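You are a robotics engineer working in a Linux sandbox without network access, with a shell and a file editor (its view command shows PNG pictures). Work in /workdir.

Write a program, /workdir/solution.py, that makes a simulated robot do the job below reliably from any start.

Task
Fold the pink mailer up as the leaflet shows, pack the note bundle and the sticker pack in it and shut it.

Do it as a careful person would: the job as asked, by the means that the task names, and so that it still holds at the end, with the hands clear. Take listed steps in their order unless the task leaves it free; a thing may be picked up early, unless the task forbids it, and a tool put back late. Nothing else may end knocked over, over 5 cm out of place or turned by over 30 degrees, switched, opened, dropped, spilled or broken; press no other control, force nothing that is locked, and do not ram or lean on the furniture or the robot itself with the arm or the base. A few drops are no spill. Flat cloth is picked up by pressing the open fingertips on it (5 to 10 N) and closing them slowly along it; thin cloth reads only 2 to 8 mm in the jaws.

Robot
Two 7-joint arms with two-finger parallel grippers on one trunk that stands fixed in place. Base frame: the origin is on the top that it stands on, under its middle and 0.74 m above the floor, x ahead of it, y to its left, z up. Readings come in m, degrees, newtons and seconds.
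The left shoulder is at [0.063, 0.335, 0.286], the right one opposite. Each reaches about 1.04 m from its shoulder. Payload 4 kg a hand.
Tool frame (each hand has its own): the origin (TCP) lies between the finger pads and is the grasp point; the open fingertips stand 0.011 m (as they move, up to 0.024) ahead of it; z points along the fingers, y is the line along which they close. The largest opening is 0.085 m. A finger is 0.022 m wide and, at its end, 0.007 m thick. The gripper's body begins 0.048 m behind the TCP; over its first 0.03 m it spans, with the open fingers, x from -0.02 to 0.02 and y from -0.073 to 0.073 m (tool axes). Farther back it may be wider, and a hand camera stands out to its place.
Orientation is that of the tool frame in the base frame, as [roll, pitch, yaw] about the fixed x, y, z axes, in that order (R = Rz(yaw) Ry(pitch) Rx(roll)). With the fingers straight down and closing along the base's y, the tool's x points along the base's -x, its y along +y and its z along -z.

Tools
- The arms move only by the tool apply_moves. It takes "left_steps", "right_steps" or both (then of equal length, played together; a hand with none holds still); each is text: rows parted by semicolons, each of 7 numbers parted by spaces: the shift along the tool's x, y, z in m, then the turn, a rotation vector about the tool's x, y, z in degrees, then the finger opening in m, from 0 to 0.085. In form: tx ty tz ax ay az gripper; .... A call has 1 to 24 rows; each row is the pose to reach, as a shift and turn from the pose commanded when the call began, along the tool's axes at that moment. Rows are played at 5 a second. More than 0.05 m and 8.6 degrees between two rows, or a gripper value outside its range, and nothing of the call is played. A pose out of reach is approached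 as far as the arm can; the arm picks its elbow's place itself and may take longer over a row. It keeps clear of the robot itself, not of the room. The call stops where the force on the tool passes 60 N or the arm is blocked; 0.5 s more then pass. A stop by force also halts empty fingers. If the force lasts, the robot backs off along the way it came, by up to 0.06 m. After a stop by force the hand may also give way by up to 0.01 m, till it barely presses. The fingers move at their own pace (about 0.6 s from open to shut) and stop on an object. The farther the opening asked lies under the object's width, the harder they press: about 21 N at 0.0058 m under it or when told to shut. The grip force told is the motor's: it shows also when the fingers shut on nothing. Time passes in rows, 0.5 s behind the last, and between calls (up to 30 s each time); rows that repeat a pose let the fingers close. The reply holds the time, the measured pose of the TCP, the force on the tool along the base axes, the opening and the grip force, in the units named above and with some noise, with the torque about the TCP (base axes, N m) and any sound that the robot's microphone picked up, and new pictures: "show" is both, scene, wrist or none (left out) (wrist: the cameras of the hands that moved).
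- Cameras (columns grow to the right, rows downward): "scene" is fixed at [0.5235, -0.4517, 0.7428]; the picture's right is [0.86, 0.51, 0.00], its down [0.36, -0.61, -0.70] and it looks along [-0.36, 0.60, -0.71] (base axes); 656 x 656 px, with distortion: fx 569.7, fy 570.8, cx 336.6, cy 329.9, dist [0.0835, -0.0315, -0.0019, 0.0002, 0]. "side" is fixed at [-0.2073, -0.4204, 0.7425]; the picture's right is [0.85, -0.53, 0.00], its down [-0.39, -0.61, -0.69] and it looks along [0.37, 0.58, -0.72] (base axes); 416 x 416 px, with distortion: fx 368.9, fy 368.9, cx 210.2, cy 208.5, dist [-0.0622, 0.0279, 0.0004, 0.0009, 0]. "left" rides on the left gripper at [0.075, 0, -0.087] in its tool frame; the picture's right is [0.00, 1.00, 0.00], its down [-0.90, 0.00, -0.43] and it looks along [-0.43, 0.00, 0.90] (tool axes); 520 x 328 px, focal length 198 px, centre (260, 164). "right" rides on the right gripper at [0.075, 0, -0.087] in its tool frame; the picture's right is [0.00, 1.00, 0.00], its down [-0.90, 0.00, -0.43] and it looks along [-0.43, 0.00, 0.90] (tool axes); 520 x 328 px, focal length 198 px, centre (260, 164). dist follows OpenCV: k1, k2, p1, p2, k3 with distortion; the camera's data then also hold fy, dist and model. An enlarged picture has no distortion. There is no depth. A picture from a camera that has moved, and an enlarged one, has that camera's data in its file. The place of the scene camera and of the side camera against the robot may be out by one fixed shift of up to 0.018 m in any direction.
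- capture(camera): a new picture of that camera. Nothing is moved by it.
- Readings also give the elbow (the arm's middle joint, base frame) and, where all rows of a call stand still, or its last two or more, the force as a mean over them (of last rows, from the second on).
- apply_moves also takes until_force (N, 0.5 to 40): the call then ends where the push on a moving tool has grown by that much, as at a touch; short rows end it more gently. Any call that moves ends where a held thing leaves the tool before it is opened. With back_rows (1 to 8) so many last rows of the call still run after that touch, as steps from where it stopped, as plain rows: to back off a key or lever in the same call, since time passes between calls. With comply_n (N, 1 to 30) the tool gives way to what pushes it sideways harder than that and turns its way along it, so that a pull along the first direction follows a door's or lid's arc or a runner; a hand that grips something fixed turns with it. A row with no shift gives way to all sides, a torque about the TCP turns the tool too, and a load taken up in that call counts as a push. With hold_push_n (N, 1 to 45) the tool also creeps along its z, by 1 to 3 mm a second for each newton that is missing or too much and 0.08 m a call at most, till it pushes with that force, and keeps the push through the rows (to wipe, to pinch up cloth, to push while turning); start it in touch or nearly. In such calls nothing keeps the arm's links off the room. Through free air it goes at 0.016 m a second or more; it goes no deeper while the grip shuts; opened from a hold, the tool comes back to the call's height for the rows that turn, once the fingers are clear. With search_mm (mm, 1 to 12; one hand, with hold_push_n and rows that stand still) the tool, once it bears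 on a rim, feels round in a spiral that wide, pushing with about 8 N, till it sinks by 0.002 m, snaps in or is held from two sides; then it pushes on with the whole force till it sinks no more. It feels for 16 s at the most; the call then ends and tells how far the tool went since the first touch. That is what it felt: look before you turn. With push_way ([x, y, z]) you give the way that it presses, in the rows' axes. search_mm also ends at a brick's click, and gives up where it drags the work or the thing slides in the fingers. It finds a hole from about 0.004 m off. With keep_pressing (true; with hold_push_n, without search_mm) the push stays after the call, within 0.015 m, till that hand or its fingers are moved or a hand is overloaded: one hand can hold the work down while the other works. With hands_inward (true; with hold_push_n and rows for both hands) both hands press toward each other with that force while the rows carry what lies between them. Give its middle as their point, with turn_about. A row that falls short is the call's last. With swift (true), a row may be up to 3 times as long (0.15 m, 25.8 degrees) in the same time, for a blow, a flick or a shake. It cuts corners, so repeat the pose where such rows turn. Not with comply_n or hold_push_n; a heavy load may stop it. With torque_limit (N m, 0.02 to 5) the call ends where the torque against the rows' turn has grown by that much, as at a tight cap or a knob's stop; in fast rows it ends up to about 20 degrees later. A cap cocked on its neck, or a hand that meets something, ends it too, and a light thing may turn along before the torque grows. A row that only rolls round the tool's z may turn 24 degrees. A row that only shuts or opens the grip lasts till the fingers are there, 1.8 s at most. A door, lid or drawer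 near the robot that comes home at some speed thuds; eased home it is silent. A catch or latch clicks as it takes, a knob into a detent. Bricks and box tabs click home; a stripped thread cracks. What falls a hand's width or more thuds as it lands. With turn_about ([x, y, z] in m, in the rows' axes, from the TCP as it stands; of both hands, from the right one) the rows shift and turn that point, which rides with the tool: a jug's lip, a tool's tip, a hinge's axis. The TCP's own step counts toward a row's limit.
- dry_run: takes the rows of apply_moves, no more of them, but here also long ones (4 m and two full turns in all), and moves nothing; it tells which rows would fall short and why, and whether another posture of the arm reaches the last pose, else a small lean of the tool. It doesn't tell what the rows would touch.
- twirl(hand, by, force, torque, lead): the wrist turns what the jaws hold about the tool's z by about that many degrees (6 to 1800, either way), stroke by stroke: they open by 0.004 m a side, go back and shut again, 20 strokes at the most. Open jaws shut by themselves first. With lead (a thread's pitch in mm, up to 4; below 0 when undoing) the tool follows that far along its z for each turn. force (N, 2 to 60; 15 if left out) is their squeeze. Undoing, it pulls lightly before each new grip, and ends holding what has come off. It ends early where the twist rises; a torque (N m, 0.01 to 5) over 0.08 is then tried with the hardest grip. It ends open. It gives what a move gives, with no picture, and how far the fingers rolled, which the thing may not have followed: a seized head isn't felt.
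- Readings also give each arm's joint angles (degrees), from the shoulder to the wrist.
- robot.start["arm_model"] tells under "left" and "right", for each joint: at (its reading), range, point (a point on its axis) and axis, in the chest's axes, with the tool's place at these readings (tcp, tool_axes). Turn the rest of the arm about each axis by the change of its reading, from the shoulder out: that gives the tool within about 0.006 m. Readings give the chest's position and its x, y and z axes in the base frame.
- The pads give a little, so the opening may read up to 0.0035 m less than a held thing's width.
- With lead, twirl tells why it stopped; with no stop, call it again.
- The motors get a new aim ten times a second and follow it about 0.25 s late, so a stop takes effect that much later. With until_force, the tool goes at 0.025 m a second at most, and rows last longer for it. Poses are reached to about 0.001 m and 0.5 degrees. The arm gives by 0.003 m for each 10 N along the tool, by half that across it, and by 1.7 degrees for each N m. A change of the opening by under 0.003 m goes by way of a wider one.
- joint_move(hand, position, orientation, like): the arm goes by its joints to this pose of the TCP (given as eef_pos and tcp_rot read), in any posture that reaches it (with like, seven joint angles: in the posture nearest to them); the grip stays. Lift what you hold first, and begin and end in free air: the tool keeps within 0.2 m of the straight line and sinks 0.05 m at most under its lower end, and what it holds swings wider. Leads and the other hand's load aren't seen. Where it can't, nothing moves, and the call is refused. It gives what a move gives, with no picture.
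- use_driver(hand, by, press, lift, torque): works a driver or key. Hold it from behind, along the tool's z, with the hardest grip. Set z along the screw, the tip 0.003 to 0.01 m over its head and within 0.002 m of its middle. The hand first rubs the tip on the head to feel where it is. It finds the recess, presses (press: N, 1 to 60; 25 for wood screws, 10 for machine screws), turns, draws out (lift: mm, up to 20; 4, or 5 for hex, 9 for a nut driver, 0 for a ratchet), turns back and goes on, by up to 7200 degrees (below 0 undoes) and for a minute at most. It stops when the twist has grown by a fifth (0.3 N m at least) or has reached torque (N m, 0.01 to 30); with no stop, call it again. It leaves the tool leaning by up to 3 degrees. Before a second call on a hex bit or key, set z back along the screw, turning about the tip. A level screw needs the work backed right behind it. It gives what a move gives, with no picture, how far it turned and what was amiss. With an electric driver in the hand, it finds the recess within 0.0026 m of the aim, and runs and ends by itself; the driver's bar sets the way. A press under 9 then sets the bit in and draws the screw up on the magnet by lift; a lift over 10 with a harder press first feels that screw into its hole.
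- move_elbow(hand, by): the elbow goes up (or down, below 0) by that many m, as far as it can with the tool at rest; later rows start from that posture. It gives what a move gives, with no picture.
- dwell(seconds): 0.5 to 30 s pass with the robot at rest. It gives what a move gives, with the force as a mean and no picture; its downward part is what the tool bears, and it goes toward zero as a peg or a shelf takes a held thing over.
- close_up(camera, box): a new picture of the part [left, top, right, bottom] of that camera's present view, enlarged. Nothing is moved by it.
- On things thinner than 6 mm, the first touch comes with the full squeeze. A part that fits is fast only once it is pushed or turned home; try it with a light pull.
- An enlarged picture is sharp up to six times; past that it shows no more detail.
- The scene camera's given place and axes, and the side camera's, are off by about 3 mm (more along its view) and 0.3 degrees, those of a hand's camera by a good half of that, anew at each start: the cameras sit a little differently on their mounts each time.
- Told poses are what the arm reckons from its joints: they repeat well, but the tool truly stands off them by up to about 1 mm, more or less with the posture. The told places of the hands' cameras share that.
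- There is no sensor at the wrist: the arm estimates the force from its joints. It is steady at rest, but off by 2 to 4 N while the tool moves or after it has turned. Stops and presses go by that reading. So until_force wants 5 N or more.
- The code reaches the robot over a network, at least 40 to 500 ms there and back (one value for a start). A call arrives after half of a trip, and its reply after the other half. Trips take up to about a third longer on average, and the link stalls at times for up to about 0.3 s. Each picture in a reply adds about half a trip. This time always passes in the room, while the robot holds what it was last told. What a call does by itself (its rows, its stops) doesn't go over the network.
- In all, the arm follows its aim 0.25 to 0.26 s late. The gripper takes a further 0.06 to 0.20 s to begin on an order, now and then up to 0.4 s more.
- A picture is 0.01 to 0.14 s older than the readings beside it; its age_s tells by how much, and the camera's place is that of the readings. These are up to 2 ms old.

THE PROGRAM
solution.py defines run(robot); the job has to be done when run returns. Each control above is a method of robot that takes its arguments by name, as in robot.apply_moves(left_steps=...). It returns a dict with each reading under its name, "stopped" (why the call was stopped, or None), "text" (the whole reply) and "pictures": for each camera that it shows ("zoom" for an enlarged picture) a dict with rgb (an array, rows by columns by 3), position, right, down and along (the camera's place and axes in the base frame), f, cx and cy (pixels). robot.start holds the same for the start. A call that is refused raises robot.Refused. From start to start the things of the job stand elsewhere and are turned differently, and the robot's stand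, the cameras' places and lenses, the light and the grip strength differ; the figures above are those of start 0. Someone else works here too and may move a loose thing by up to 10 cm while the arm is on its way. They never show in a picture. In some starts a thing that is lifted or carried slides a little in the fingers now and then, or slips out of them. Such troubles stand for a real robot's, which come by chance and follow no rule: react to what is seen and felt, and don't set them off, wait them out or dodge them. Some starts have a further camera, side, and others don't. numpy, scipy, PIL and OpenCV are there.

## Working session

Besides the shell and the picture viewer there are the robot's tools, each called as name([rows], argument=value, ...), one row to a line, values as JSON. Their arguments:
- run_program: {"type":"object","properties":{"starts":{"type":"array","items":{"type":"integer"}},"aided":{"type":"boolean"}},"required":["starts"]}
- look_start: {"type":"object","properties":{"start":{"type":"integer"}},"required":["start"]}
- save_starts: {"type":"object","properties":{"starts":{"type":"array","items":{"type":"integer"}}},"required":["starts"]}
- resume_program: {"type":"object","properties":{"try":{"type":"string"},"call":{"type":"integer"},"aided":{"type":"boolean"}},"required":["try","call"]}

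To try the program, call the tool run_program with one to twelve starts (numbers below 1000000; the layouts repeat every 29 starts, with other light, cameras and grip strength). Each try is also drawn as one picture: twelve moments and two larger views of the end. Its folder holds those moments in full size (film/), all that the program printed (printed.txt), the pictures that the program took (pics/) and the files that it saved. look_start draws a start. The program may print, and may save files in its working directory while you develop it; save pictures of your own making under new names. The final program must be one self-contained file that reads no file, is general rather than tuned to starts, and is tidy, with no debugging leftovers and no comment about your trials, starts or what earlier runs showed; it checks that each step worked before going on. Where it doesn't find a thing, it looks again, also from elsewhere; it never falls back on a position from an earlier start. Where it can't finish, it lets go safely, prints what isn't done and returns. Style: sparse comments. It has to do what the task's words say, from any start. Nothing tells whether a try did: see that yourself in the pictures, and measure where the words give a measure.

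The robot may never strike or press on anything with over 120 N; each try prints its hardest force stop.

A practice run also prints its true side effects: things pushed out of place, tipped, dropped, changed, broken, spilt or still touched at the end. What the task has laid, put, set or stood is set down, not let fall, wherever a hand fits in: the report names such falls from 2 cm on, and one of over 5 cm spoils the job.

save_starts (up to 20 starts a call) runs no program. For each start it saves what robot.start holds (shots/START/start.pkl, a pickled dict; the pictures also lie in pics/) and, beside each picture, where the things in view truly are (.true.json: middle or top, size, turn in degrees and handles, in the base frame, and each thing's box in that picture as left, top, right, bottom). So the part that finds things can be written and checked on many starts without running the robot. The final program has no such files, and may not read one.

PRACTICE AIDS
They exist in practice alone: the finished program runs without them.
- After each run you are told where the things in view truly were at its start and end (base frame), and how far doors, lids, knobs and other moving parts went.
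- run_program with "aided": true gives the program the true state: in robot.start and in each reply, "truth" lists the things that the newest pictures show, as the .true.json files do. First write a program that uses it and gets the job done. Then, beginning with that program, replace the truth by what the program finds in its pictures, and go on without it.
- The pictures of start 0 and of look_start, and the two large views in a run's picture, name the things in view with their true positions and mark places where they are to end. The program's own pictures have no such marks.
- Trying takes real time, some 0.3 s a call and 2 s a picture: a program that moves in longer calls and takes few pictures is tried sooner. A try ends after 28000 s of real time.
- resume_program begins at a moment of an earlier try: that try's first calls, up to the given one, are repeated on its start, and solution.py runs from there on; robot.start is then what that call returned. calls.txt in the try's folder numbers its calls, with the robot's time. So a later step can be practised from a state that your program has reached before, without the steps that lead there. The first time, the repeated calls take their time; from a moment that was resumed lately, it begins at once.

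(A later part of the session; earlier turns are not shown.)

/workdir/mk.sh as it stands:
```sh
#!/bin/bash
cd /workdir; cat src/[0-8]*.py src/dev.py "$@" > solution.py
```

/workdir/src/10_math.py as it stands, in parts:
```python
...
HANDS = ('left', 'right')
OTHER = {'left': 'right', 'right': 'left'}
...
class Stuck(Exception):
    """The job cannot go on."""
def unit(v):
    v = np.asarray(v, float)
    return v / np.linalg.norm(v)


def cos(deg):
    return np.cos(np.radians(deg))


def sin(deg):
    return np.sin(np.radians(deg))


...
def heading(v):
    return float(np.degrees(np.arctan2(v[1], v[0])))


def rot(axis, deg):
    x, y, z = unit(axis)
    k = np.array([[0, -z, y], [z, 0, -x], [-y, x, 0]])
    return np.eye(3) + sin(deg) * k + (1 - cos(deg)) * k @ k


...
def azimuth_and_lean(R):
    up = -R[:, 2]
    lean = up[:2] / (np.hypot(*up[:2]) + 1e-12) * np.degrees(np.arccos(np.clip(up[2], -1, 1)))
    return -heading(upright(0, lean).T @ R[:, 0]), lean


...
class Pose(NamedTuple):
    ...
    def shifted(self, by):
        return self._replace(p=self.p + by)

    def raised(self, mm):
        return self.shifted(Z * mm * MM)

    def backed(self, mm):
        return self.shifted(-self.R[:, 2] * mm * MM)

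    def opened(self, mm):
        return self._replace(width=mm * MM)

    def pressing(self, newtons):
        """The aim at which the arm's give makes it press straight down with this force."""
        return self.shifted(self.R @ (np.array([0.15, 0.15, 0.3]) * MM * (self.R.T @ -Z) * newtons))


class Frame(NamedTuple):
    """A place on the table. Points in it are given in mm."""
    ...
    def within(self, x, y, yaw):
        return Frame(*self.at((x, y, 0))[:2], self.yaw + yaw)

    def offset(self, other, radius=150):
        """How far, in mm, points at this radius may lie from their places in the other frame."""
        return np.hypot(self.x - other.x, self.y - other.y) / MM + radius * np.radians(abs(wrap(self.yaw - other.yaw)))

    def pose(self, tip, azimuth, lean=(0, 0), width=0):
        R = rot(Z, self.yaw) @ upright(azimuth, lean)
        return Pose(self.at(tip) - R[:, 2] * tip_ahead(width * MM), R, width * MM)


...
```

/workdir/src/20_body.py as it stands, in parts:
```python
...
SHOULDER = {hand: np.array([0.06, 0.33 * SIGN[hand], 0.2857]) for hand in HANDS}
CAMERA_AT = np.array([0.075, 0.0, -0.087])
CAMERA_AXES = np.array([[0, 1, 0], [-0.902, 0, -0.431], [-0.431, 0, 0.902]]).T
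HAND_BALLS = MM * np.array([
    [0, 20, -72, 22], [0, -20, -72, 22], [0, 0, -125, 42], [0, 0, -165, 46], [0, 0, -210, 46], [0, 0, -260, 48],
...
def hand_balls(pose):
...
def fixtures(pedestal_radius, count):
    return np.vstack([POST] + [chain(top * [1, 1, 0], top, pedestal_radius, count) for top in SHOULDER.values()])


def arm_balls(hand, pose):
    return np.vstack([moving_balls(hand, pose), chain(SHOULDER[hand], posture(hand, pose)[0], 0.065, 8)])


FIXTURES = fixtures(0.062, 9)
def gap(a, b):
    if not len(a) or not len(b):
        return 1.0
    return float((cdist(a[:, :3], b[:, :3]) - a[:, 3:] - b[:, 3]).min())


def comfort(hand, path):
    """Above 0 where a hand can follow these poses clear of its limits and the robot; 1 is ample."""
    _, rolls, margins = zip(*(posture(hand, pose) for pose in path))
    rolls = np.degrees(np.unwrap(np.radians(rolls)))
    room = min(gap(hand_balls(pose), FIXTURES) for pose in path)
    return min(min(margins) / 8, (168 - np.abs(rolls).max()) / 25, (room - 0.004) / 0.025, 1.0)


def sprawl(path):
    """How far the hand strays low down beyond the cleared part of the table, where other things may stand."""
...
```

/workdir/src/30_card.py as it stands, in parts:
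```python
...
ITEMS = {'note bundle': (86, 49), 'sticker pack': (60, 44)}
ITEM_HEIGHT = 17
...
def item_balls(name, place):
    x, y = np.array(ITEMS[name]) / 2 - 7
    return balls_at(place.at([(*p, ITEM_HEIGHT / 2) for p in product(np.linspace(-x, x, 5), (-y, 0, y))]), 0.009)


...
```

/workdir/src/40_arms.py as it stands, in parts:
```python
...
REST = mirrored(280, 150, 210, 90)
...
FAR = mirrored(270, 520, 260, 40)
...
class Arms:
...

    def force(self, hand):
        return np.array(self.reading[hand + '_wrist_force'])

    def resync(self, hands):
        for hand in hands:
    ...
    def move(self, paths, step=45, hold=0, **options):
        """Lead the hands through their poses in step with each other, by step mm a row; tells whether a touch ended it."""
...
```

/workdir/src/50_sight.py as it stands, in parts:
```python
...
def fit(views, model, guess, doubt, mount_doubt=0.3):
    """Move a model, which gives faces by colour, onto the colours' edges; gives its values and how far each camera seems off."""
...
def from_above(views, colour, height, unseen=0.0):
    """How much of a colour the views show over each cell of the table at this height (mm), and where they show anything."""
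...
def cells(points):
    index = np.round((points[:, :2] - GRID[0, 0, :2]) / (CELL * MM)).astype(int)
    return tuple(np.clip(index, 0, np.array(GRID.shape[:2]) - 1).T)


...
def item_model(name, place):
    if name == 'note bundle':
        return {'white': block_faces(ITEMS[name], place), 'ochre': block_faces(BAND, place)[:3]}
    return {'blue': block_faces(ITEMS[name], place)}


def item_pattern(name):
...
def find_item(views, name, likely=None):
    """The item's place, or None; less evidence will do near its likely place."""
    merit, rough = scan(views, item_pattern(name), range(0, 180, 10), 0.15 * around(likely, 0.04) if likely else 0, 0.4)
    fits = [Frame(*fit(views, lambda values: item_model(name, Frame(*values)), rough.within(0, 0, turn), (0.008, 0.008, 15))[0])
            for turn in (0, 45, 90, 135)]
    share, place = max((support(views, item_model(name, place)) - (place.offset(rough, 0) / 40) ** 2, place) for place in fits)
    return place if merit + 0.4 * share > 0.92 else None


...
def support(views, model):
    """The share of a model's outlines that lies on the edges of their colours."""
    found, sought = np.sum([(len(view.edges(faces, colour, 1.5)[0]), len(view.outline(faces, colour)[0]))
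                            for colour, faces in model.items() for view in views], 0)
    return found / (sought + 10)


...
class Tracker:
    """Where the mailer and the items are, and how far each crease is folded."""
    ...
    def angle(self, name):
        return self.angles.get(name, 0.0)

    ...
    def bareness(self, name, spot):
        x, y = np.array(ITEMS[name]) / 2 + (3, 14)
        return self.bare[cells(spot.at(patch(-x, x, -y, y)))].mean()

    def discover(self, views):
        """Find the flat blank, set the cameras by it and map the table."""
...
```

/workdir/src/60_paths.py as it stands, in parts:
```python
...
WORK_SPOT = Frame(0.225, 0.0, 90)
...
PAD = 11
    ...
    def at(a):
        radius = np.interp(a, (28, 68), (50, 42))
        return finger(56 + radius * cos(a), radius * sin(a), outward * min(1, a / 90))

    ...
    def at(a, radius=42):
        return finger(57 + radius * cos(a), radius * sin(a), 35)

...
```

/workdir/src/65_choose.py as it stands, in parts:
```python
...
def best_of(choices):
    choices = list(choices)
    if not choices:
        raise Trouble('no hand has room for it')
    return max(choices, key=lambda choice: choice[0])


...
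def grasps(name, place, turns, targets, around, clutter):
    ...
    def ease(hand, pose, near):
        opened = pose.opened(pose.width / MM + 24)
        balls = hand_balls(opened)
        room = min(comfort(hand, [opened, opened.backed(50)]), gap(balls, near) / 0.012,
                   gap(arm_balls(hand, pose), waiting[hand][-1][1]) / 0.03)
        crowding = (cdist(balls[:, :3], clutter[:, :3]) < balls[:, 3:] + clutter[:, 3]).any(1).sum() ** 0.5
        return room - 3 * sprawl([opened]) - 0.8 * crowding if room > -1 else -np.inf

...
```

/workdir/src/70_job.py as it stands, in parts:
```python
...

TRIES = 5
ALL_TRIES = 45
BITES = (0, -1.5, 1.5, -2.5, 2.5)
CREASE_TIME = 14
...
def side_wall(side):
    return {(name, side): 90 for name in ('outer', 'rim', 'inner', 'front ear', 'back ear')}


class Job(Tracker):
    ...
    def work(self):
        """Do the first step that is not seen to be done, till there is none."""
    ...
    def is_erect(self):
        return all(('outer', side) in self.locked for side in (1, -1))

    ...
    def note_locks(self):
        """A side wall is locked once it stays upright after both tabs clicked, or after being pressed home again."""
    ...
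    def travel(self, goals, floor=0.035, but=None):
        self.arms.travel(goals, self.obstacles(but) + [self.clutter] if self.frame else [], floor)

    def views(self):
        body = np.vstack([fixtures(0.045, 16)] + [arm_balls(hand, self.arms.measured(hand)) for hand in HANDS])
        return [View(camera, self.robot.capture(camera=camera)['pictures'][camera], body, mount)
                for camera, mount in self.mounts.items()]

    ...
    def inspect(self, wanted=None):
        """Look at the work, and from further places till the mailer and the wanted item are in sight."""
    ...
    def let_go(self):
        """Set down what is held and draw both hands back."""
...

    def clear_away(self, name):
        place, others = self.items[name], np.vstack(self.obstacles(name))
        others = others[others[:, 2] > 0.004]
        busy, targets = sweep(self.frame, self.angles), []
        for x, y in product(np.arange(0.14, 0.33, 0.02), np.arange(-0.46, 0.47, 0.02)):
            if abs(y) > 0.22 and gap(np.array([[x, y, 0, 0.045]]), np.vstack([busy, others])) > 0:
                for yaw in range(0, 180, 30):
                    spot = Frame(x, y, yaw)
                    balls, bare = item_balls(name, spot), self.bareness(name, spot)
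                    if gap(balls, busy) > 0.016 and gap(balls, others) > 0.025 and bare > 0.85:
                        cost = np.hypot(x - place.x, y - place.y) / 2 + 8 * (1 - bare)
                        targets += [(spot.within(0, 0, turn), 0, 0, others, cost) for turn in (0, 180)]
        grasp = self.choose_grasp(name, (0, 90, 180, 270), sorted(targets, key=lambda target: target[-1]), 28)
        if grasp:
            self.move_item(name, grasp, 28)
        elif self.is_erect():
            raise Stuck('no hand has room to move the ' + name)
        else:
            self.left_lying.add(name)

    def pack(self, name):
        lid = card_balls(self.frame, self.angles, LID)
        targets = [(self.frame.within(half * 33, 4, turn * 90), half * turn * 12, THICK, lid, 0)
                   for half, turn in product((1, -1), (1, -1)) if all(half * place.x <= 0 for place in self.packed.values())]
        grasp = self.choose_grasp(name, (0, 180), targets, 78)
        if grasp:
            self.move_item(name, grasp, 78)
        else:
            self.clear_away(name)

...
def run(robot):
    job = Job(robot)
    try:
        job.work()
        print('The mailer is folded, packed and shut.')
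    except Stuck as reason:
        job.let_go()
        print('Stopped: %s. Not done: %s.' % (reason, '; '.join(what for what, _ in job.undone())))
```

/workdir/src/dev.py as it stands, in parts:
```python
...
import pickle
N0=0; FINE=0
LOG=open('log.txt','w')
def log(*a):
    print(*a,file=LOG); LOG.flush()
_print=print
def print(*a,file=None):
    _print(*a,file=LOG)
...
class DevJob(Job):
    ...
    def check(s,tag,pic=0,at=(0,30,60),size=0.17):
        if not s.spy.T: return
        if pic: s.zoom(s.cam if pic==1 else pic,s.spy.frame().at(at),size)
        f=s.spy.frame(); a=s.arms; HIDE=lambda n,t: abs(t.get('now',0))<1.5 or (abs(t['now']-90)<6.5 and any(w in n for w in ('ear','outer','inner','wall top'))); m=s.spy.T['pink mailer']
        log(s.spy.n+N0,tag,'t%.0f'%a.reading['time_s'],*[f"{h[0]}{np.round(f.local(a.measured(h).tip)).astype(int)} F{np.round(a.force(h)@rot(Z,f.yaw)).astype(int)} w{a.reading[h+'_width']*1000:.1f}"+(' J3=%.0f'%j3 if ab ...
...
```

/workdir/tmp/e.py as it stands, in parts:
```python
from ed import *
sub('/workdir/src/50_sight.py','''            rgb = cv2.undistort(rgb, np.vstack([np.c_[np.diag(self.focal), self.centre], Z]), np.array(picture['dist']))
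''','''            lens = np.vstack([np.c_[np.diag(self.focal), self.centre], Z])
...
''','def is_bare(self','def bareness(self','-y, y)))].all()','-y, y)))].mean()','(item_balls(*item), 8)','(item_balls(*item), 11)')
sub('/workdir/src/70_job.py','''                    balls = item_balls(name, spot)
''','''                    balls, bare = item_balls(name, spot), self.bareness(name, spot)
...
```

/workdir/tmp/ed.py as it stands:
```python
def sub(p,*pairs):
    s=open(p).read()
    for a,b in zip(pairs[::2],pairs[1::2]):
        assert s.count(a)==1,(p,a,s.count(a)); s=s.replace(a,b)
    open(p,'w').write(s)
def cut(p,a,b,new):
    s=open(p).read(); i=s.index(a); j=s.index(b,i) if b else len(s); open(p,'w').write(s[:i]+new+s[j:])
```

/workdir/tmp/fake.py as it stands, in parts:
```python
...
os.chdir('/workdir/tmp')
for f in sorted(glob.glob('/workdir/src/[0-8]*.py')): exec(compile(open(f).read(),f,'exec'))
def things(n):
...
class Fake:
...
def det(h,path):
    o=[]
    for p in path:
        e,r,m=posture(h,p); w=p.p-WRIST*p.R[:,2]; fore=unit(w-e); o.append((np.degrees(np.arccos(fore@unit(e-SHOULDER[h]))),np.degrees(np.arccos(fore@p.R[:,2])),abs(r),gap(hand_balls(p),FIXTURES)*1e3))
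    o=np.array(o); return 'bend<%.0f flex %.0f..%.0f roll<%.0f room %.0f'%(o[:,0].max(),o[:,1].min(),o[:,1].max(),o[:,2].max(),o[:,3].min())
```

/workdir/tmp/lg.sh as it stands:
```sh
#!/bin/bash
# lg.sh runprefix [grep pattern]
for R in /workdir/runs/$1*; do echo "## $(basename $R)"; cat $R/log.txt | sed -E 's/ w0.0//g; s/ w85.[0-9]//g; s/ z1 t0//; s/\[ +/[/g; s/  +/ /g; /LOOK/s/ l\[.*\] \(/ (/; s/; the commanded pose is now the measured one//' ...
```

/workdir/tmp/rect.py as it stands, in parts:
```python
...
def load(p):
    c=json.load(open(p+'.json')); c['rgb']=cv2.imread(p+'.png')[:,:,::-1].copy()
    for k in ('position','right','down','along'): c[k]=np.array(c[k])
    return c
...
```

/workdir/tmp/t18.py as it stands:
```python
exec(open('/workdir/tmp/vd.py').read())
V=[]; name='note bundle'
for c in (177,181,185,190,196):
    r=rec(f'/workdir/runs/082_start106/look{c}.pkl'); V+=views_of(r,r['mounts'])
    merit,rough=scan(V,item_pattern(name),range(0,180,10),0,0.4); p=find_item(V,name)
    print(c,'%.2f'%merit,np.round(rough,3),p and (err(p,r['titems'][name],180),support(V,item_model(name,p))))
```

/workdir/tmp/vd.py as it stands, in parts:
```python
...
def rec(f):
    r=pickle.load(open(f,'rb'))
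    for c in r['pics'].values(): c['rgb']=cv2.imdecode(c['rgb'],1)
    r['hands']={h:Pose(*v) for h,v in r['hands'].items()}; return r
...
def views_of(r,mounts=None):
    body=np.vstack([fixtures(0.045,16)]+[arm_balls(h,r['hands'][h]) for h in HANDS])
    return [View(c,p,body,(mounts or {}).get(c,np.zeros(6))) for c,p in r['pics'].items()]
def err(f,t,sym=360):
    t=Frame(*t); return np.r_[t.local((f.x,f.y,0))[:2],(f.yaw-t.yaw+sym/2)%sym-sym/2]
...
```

```bash
cd /workdir/tmp; cat >> t18.py <<'E'
    fits=[Frame(*fit(V,lambda v:item_model(name,Frame(*v)),rough.within(0,0,t),(0.008,0.008,15))[0]) for t in (0,45,90,135)]
    print('  ',[(round(support(V,item_model(name,p)),2),round((p.offset(rough,0)/40)**2,2),err(p,r['titems'][name],180).round().tolist()) for p in fits[:2]])
    t=Frame(*r['titems'][name]); print('  ',[round(float(from_above(V,col,17,0.4)[0][cells(t.at(pts))].mean()),2) for col,pts in item_pattern(name)])
E
python3 t18.py | sed 's/np.float64//g'; export OMP_NUM_THREADS=1 OPENBLAS_NUM_THREADS=1; (timeout 500 python3 v10.py 1 077_start{88,95,96,97,98,99,100,101} > a0.txt 2>&1 & timeout 500 python3 v10.py 1 082_start{93,102,104,105,107} 069_start{89,91,92} > a1.txt 2>&1; wait); cat a0.txt a1.txt | sed 's/np.float64//g'
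```

```text
177 0.60 [  0.1   -0.28 100.  ] None
   [((0.68), (0.04), [1.0, -1.0, -1.0]), ((0.35), (0.09), [-5.0, 0.0, 18.0])]
   [0.9, 0.4, 0.7, 0.67]
181 0.59 [  0.1   -0.28 100.  ] None
   [((0.73), (0.05), [0.0, -1.0, -1.0]), ((0.44), (0.12), [-4.0, 3.0, 14.0])]
   [0.92, 0.4, 0.71, 0.68]
185 0.60 [  0.1   -0.28 100.  ] None
   [((0.73), (0.05), [0.0, -0.0, -1.0]), ((0.53), (0.14), [0.0, 6.0, 2.0])]
   [0.92, 0.4, 0.7, 0.69]
190 0.60 [  0.1   -0.28 100.  ] None
   [((0.73), (0.06), [0.0, -0.0, -1.0]), ((0.37), (0.13), [-5.0, 3.0, 18.0])]
   [0.92, 0.41, 0.7, 0.69]
196 0.65 [  0.1   -0.28 100.  ] None
   [((0.74), (0.07), [0.0, 0.0, -1.0]), ((0.49), (0.11), [-3.0, 3.0, 11.0])]
   [0.91, 0.48, 0.69, 0.69]
69
((0.57), '07798i25', 'n', '0.57 0.00', [-13, 27, 65])
((0.79), '07795i42', 's', '0.62 0.43', [-1, 1, 0])
((0.96), '07795i26', 'n', '0.63 0.82', [2, 2, -1])
((1.08), '07700c13', 'n', '0.86 0.56', [-2, 0, 1])
((1.13), '07797i25', 's', '0.80 0.82', [2, 0, 0])
((1.17), '07700i36', 'n', '0.94 0.59', [3, 3, 1])
((1.18), '07795S', 's', '0.81 0.92', [-1, -1, -1])
big []
((0.82), '07701i258', 's', '0.65 0.43', [0.07, -0.44, 88.72])
((0.83), '07701c247', 's', '0.65 0.43', [0.07, -0.44, 88.55])
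((0.83), '07701c31', 's', '0.65 0.43', [0.07, -0.44, 88.89])
((0.83), '07701i44', 's', '0.65 0.44', [0.07, -0.44, 88.99])
((0.83), '07796c215', 's', '0.66 0.43', [0.06, -0.47, 110.22])
71
((0.59), '06989i36', 's', '0.59 0.00', [-32, 9, 35])
((1.07), '06991i20', 's', '0.89 0.44', [-10, -3, 1])
((1.15), '08207i28', 's', '0.85 0.76', [-2, -1, -1])
((1.16), '08204S', 'n', '0.86 0.74', [-1, -1, 1])
((1.2), '08204S', 's', '0.83 0.92', [0, 2, -1])
((1.21), '06991S', 'n', '0.89 0.79', [-1, 2, 0])
((1.21), '06991c210', 's', '0.87 0.85', [-1, 1, -1])
big [((1.27), '08293i40', 's', '0.96 0.78', [-4, 2, -1]), ((1.07), '06991i20', 's', '0.89 0.44', [-10, -3, 1]), ((1.3), '06992i21', 's', '0.96 0.85', [-9, 3, -1])]
((0.69), '08205S', 's', '0.59 0.24', [0.06, -0.43, 112.87])
((0.75), '08293S', 's', '0.63 0.28', [0.13, -0.54, 243.01])
((0.76), '06991S', 's', '0.62 0.33', [0.12, -0.54, 242.56])
((0.83), '06989c218', 's', '0.66 0.43', [0.06, -0.47, 109.24])
((0.83), '08202c209', 's', '0.63 0.50', [0.07, -0.47, 65.88])
```

```bash
cd /workdir && python3 - <<'E'
import sys; sys.path.insert(0,'tmp')
from ed import *
sub('src/50_sight.py',"less evidence will do near its likely place.","a poorer match will do near its likely place, or from many views.","merit + 0.4 * share > 0.92","merit + 0.4 * share > 0.94 - 0.008 * len(views)")
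sub('src/65_choose.py',"if room > -1 else","if room > -0.7 else")
s=open('src/65_choose.py').read().rstrip('\n')+'''


def choose_slide(name, place, bareness, around):
    """The hand, the fingertip's pose on a hemmed-in item's top and the shift that draws it to a freer spot."""
    def freedom(shift):
        spots = [Frame(*(place[:2] + part * shift[:2]), place.yaw) for part in (0, 0.3, 0.6, 1)]
        gaps = [gap(item_balls(name, spot), np.vstack([FIXTURES, around])) for spot in spots]
        return min(gaps[-1], 0.08) - 3 * (gaps[0] - min(gaps)) + 0.1 * bareness(name, spots[-1])

    shift = max((0.08 * rot(Z, way)[0] for way in range(0, 360, 15)), key=freedom)
    reach = min((np.array(ITEMS[name]) / 2 - 8) / (np.abs(unit(shift) @ rot(Z, place.yaw))[:2] + 1e-6))
    touches = []
    for hand, part, lean, turn in product(HANDS, (0.4, 1), (0, 12, 24, 36), range(0, 360, 90)):
        edge = 6.5 if turn % 180 else PAD
        touch = Frame(*place[:2], heading(shift)).pose((part * reach - edge * cos(lean), 0, ITEM_HEIGHT + edge * sin(lean)),
                                                       turn, (lean, 0))
        path = [touch, touch.shifted(shift)]
        room = min(comfort(hand, path), gap(hand_balls(touch), around) / 0.012,
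                   gap(arm_balls(hand, path[1]), arm_balls(OTHER[hand], FAR[OTHER[hand]])) / 0.03)
        touches.append((room - 3 * sprawl(path) - lean / 200 - part / 5, hand, touch, shift))
    return best_of(touches)[1:]


'''
open('src/65_choose.py','w').write(s)
sub('src/70_job.py',"""        elif self.is_erect():
            raise Stuck('no hand has room to move the ' + name)
""","""        elif self.is_erect() or self.repeats < 2:
            self.slide_out(name, others)
""","    def clear_away(self, name):",'''    def slide_out(self, name, around):
        place = self.items[name]
        hand, touch, shift = choose_slide(name, place, self.bareness, np.vstack([around, self.clutter]))
        self.travel({hand: touch.backed(50), OTHER[hand]: FAR[OTHER[hand]]})
        self.handled = name
        self.arms.move({hand: [touch.backed(6), touch.pressing(10), touch.pressing(10).shifted(shift)]}, step=6)
        self.check('slid')
        self.items[name] = Frame(*(place[:2] + shift[:2]), place.yaw)
        self.arms.move({hand: touch.shifted(shift).raised(40)}, step=15)

    def clear_away(self, name):''',"TRIES = 5\nALL","TRIES = 6\nALL","BITES = (0, -1.5, 1.5, -2.5, 2.5)","BITES = (0, -1.5, 1.5, -2.5, 3, 0)")
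E
tail -c 200 src/65_choose.py | od -c | tail -3; cd tmp; cat > t19.py <<'E'
exec(open('/workdir/tmp/vd.py').read())
ERECT={'front':90,'back':90,'lid':-31,'flap':20,**side_wall(1),**side_wall(-1)}
frame,items,bare,clutter=pickle.load(open('disc19.pkl','rb'))
for name,q in (('note bundle',Frame(0.09,-0.283,101)),('note bundle',Frame(0.125,-0.33,90)),('sticker pack',Frame(0.12,0.33,90)),('sticker pack',Frame(0.06,0.26,10)),('note bundle',Frame(0.22,-0.125,0)),('note bundle',Frame(0.1,0.0,90)),('note bundle',Frame(0.16,-0.43,0)),('note bundle',Frame(0.36,-0.2,90)),('sticker pack',Frame(0.06,0.41,10)),('sticker pack',Frame(0.315,0.02,90))):
    j=Job(Fake(19)); j.check=lambda *a:0; j.arms._right_elbow=lambda h:0; j.travel(REST,0.2); j.bare=bare; j.clutter=clutter; j.items={name:q}
    j.frame=WORK_SPOT; j.angles=dict(ERECT); j.locked=set(ERECT); print(name[0],*q,end=': ')
    def mv(name,g,c): print('GRASP',g.hand,c,'fix %.0f'%(1e3*gap(hand_balls(g.pick.opened(g.width+20)),fixtures(0.047,16))),end=' '); j.items.clear()
    j.move_item=mv; c0=globals().setdefault('c0',choose_slide)
    def choose_slide(*a):
        h,t,s=c0(*a); print('slide',h,s[:2],azimuth_and_lean(t.R)[1].round(),det(h,[t,t.shifted(s)]),end=' '); return h,t,s
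    try:
        for _ in range(3):
            if j.items: j.pack(name); j.travel(REST,0.08)
    except Trouble as e: print(e,end='')
    print()
E
python3 t19.py
```

```text
0000260       b   e   s   t   _   o   f   (   t   o   u   c   h   e   s
0000300   )   [   1   :   ]  \n  \n  \n
0000310
n 0.09 -0.283 101: slide left [0.07 0.04] [31. 18.] bend<85 flex 49..52 roll<150 room -1 GRASP left 78 fix 41 
n 0.125 -0.33 90: slide right [0.08 0.  ] [36. -0.] bend<140 flex 36..49 roll<90 room 9 GRASP left 78 fix 42 
s 0.12 0.33 90: GRASP right 28 fix 15 
s 0.06 0.26 10: slide left [ 0.02 -0.08] [  9. -35.] bend<140 flex 36..49 roll<91 room 11 GRASP right 78 fix 46 
n 0.22 -0.125 0: GRASP left 78 fix 151 
n 0.1 0.0 90: slide left [ 0.   -0.08] [  0. -24.] bend<96 flex 61..72 roll<87 room -20 there is no clear way for the hands
n 0.16 -0.43 0: GRASP right 78 fix 68 
n 0.36 -0.2 90: GRASP left 78 fix 210 
s 0.06 0.41 10: GRASP left 28 fix 34 
s 0.315 0.02 90: GRASP left 78 fix 167 
```

```bash
cd /workdir/tmp && cat > mkres.py <<'E'
# mkres.py run_startS CALL -> exp/r.py : goes on with vision from the look at CALL (resume at that call)
exec(open('/workdir/tmp/vd.py').read())
import zlib,base64
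run,c=sys.argv[1],int(sys.argv[2]); R=[rec(f) for f in sorted(glob.glob(f'/workdir/runs/{run}/look*.pkl'))[:2]]
K=Tracker(); K.discover(views_of(R[0])+views_of(R[1])); r=rec(f'/workdir/runs/{run}/look{c:03d}.pkl')
S=dict(bare=K.bare,clutter=K.clutter,mounts=r['mounts'],frame=r['frame'],angles=r['angles'],before=r['unsure'],locked=r['locked'],items=r['items'],handled=r['handled'])
open('/workdir/exp/r.py','w').write(f'''N0={c}
import zlib,base64
def main(j):
    S=pickle.loads(zlib.decompress(base64.b64decode({base64.b64encode(zlib.compress(pickle.dumps(S)))!r})))
    j.__dict__.update(S); j.frame=Frame(*j.frame); j.items={{k:Frame(*v) for k,v in j.items.items()}}
    for s in (1,-1):
        if j.angle(('outer',s))>80: j.clicks[s]=[2]
    j.spy.capture(camera='left'); j.inspect(); j.note_locks()
    try: j.work(); log('DONE')
    except Stuck as e: j.let_go(); log('Stuck',e)
    j.check('end')
''')
E
python3 mkres.py 082_start106 173; cd ..; grep -n "^17[2-6] " runs/082_start106/calls.txt; ./mk.sh exp/r.py
```

```text
172:172 367.2 s apply_moves
173:173 370.4 s apply_moves
174:174 370.5 s capture
175:175 370.6 s capture
176:176 370.8 s capture
```

resume_program(try="082_start106", call=173, aided=true)

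```text
start 106: the program ran to its end; ended at 564 s after 103 calls; force stops 0; side effects: none; picture: runs/083_start106/film.png
truly, at the start (base frame, m): pink mailer middle [0.212, 0.073, 0.001], turned 63.0 degrees; note bundle middle [0.154, -0.248, 0.009], turned 94.0 degrees; pink mailer inside top [0.208, 0.075, 0.002], turned 63.0 degrees; sticker pack middle [0.26, 0.398, 0.009], turned -141.0 degrees; pink mailer front wall middle [0.286, 0.034, 0.001], turned to 0.0 degrees (shut 90.0, open 0.0); pink mailer left front ear middle [0.236, -0.061, 0.001], turned to -0.0 degrees (shut 90.0, open 0.0); pink mailer right front ear middle [0.335, 0.131, 0.001], turned to -0.0 degrees (shut 90.0, open 0.0); pink mailer left outer wall middle [0.159, -0.029, 0.001], turned to -0.0 degrees (shut 90.0, open 0.0); pink mailer right outer wall middle [0.264, 0.175, 0.001], turned to -0.0 degrees (shut 90.0, open 0.0); pink mailer left wall top middle [0.145, -0.056, 0.001], turned to 0.0 degrees (shut 90.0, open 0.0); pink mailer right wall top middle [0.279, 0.202, 0.001], turned to 0.0 degrees (shut 90.0, open 0.0); pink mailer left inner wall middle [0.131, -0.083, 0.001], turned to 0.0 degrees (shut 90.0, open 0.0); pink mailer right inner wall middle [0.293, 0.229, 0.001], turned to 0.0 degrees (shut 90.0, open 0.0); pink mailer back wall middle [0.137, 0.112, 0.001], turned to -0.0 degrees (shut 90.0, open 0.0)
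truly, at the end (base frame, m): pink mailer middle [0.205, 0.001, 0.001], turned 90.0 degrees; note bundle middle [0.202, 0.04, 0.011], turned -2.0 degrees; pink mailer inside top [0.201, 0.001, 0.002], turned 90.0 degrees; sticker pack middle [0.201, -0.03, 0.011], turned 0.0 degrees; pink mailer right wall top middle [0.205, 0.085, 0.058], turned to 92.6 degrees (shut 90.0, open 0.0); pink mailer left wall top middle [0.205, -0.082, 0.058], turned to 89.9 degrees (shut 90.0, open 0.0); pink mailer right front ear middle [0.238, 0.085, 0.029], turned to 89.5 degrees (shut 90.0, open 0.0); pink mailer left front ear middle [0.238, -0.082, 0.029], turned to 89.5 degrees (shut 90.0, open 0.0); pink mailer right lid wing middle [0.207, 0.08, 0.037], turned to 87.7 degrees (shut 90.0, open 0.0); pink mailer left lid wing middle [0.207, -0.077, 0.037], turned to 88.6 degrees (shut 90.0, open 0.0); pink mailer right outer wall middle [0.205, 0.087, 0.03], turned to 89.6 degrees (shut 90.0, open 0.0); pink mailer right inner wall middle [0.205, 0.083, 0.03], turned to 87.8 degrees (shut 90.0, open 0.0); pink mailer left outer wall middle [0.205, -0.085, 0.03], turned to 89.5 degrees (shut 90.0, open 0.0); pink mailer left inner wall middle [0.205, -0.08, 0.03], turned to 89.7 degrees (shut 90.0, open 0.0); pink mailer right back ear middle [0.174, 0.085, 0.027], turned to 89.5 degrees (shut 90.0, open 0.0); pink mailer left back ear middle [0.174, -0.082, 0.027], turned to 89.5 degrees (shut 90.0, open 0.0)
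truly, parts that move: pink mailer front wall turns from 90 (shut) to 0 (open) degrees: 0 at the start, 0 to 147.7 on the way, 86.5 at the end; pink mailer left front ear turns from 90 (shut) to 0 (open) degrees: -0 at the start, -24.3 to 156.3 on the way, 89.5 at the end; pink mailer right front ear turns from 90 (shut) to 0 (open) degrees: -0 at the start, -24.3 to 153.8 on the way, 89.5 at the end; pink mailer left outer wall turns from 90 (shut) to 0 (open) degrees: -0 at the start, -0 to 90.6 on the way, 89.5 at the end; pink mailer right outer wall turns from 90 (shut) to 0 (open) degrees: -0 at the start, -0.2 to 90.5 on the way, 89.6 at the end; pink mailer left wall top turns from 90 (shut) to 0 (open) degrees: 0 at the start, 0 to 90.3 on the way, 89.9 at the end; pink mailer right wall top turns from 90 (shut) to 0 (open) degrees: 0 at the start, 0 to 92.7 on the way, 92.6 at the end; pink mailer left inner wall turns from 90 (shut) to 0 (open) degrees: 0 at the start, 0 to 135.3 on the way, 89.7 at the end
```

```bash
cd /workdir && W=170 tmp/lg.sh $(ls -t runs | head -1) . | head -40
```

```text
## 083_start106
175 SEE (221 2 88) [1.7 -0.7 0.4] 0.97 *r-=57(90) nLOST s[0 -4 0]
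== find the note bundle t371
179 SEE (221 2 88) [1.7 -1.2 0.4] 0.94 
183 SEE (221 2 88) [1.9 -0.7 0.4] 0.94 n[0 -1 -1] s[0 -4 0]
== pack the note bundle t379
 >> 15 joint_move right 0 J3 29->13 
189 slid t394 l[-240 46 20] F[-2 1 6] r[-521 -62 262] F[-1 3 -2] (221 2 88.6) back=91 front=86 lid=-31
 >> 19 joint_move left 0 J3 15->6 
192 SEE (221 2 88) [1.7 -1.3 0.4] 0.94 n[1 0 0] s[0 -4 0]
== pack the note bundle t400
 >> 24 move_elbow left 0.036 J3 -40->-14 
 >> 25 joint_move right 0 J3 18->0 
198 SEE (221 2 89) [1.1 1.8 -0. ] 0.92 
203 gripped t418 l[-245 60 9] F[-1 -1 2] w50.0 r[-319 -117 240] F[1 4 -1] (221 2 88.4) back=91 lid=-31
 >> 33 move_elbow left 0.022 J3 -36->-16 
206 carried t425 l[34 4 90] F[-1 1 1] w50.0 r[-319 -118 240] F[-1 4 -1] (221 2 88.2) back=91 front=86 lid=-31 flap=19
207 down t428 l[35 3 13] F[1 1 4] w50.0 r[-319 -117 240] F[0 4 -1] (221 2 88.4) back=91 front=86 lid=-31
 >> 39 joint_move left 0 J3 44->3 
212 SEE (221 2 88) [1.5 -1.1 0.5] 0.94 nin s[0 -4 0]
== pack the sticker pack t444
 >> 44 joint_move left 0 J3 28->28 
217 SEE (221 2 88) [-1.2 -2.8 0.3] 0.86 nin s[0 -1 0]
222 gripped t458 l[518 -32 259] F[0 -1 0] J3=28 r[397 -27 8] F[0 -1 1] w43.7 J3=-27 (221 2 88.3) back=91 front=86 lid=-31 flap=19
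 >> 52 move_elbow right 0.11 J3 -70->-21 
225 carried t467 l[518 -33 259] F[1 -1 -1] J3=28 r[-32 3 89] F[0 -5 1] w43.7 J3=-21 (221 2 88.4) back=91 front=86 lid=-31 flap=19
226 down t470 l[518 -32 259] F[1 -1 -1] J3=28 r[-31 3 12] F[1 1 7] w43.7 (221 2 88.4) back=91 front=86 lid=-31
 >> 58 joint_move right 0 J3 37->1 
231 SEE (221 2 88) [1.7 -1.4 0.5] 0.93 nin sin
== lower the lid with its wings inside t486
235 SEE (221 2 88) [2.1 -1.7 0.4] 0.90 
239 astride t492 l[107 102 119] F[0 -1 0] w24.4 r[-105 99 119] F[-1 4 -1] w24.1 (221 2 88.3) lid=-31 flap=19
 >> 67 ['stopped in row 13 (right hand): the held thing left the tool']
241 upright t499 l[108 46 128] F[1 1 1] w1.9 r[-104 45 128] F[0 4 1] w1.9 (224 2 89.0) lid=6 flap=19
242 lowered t504 l[75 -17 87] F[2 -1 2] w1.9 r[-77 -15 87] F[-1 6 4] w1.9 J3=-26 (202 5 89.7 z2 t0) w-=91 lid=45 w+=93 flap=8
246 top t512 l[77 -17 87] F[2 -1 2] w1.9 r[-25 24 136] F[1 4 1] w69.6 (200 4 88.6) back=91 front=86 w-=88 lid=44 w+=92 flap=12
248 out t515 l[153 -40 118] F[1 1 1] w28.1 r[-23 27 136] F[1 3 0] w69.6 (202 3 89.9) back=91 w-=88 lid=43 w+=88 flap=15
250 pressed t522 l[153 -37 118] F[2 0 0] w28.1 r[-23 -3 67] F[-1 4 0] w69.6 (205 2 89.7) back=91 front=86 w-=89 lid=87 w+=89 flap=15
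252 SEE (205 2 90) [0.9 -0.7 0.6] 0.84 *flap=13(15) *lid=72(70) 
== tuck in the flap t527
```

```bash
cd /workdir && python3 - <<'E'
import sys; sys.path.insert(0,'tmp')
from ed import *
sub('src/20_body.py','''CAMERA_AT = np.array([0.075, 0.0, -0.087])
CAMERA_AXES = np.array([[0, 1, 0], [-0.902, 0, -0.431], [-0.431, 0, 0.902]]).T
''','')
sub('src/40_arms.py','''    def force(self, hand):
        return np.array(self.reading[hand + '_wrist_force'])

''','')
sub('src/dev.py','N0=0; FINE=0\n','''N0=0; FINE=0
CAMERA_AT = np.array([0.075, 0.0, -0.087])
CAMERA_AXES = np.array([[0, 1, 0], [-0.902, 0, -0.431], [-0.431, 0, 0.902]]).T
Arms.force=lambda s,h: np.array(s.reading[h+'_wrist_force'])
''')
sub('src/70_job.py',"self.frame.within(half * 33, 4, turn * 90)","self.frame.within(half * 33, 25.5 - ITEMS[name][0] / 4, turn * 90)","except Stuck as reason:","except Exception as reason:")
E
cat > final.sh <<'E'
#!/bin/bash
cd /workdir; python3 - <<'P'
import glob,re
s='\n\n\n'.join(open(f).read().strip('\n') for f in sorted(glob.glob('src/[0-8]*.py')))+'\n'
s=re.sub(r'\n *self\.check\(.*\)','',s)
open('solution.py','w').write(s)
P
E
chmod +x final.sh; ./final.sh; wc solution.py; awk 'length>120{print FNR": "length}' solution.py | tr '\n' ' '; python3 -m pyflakes solution.py 2>&1 | head; python3 - <<'E'
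import ast,re
s=open('/workdir/solution.py').read(); t=ast.parse(s)
names={n.name for n in ast.walk(t) if isinstance(n,(ast.FunctionDef,ast.ClassDef))}|{x.id for n in t.body if isinstance(n,ast.Assign) for x in ast.walk(n.targets[0]) if isinstance(x,ast.Name)}|{a.asname or a.name for n in t.body if isinstance(n,(ast.Import,ast.ImportFrom)) for a in n.names}
print([n for n in names if len(re.findall(r'\b'+n+r'\b',s))<2])
for f in ast.walk(t):
    if isinstance(f,ast.FunctionDef):
        used={x.id for x in ast.walk(f) if isinstance(x,ast.Name) and isinstance(x.ctx,ast.Load)}
        st={x.id for x in ast.walk(f) if isinstance(x,ast.Name) and isinstance(x.ctx,ast.Store)}|{a.arg for a in f.args.args}
        if st-used-{'_','self'}: print(f.name,st-used-{'_','self'})
E
```

```text
 1666  9997 79883 solution.py
287: 130 318: 132 358: 128 383: 122 422: 123 445: 125 492: 126 534: 122 543: 133 573: 123 581: 125 634: 126 659: 129 678: 134 690: 124 710: 126 750: 128 752: 127 787: 130 877: 122 883: 123 905: 126 908: 122 922: 121 945: 121 965: 128 982: 122 989: 127 1000: 127 1001: 123 1008: 133 1009: 127 1038: 125 1044: 130 1066: 121 1113: 134 1122: 143 1199: 128 1204: 131 1218: 124 1233: 124 1324: 124 1346: 123 1525: 129 1546: 121 1601: 125 
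python3.13: No module named pyflakes
['run']
```

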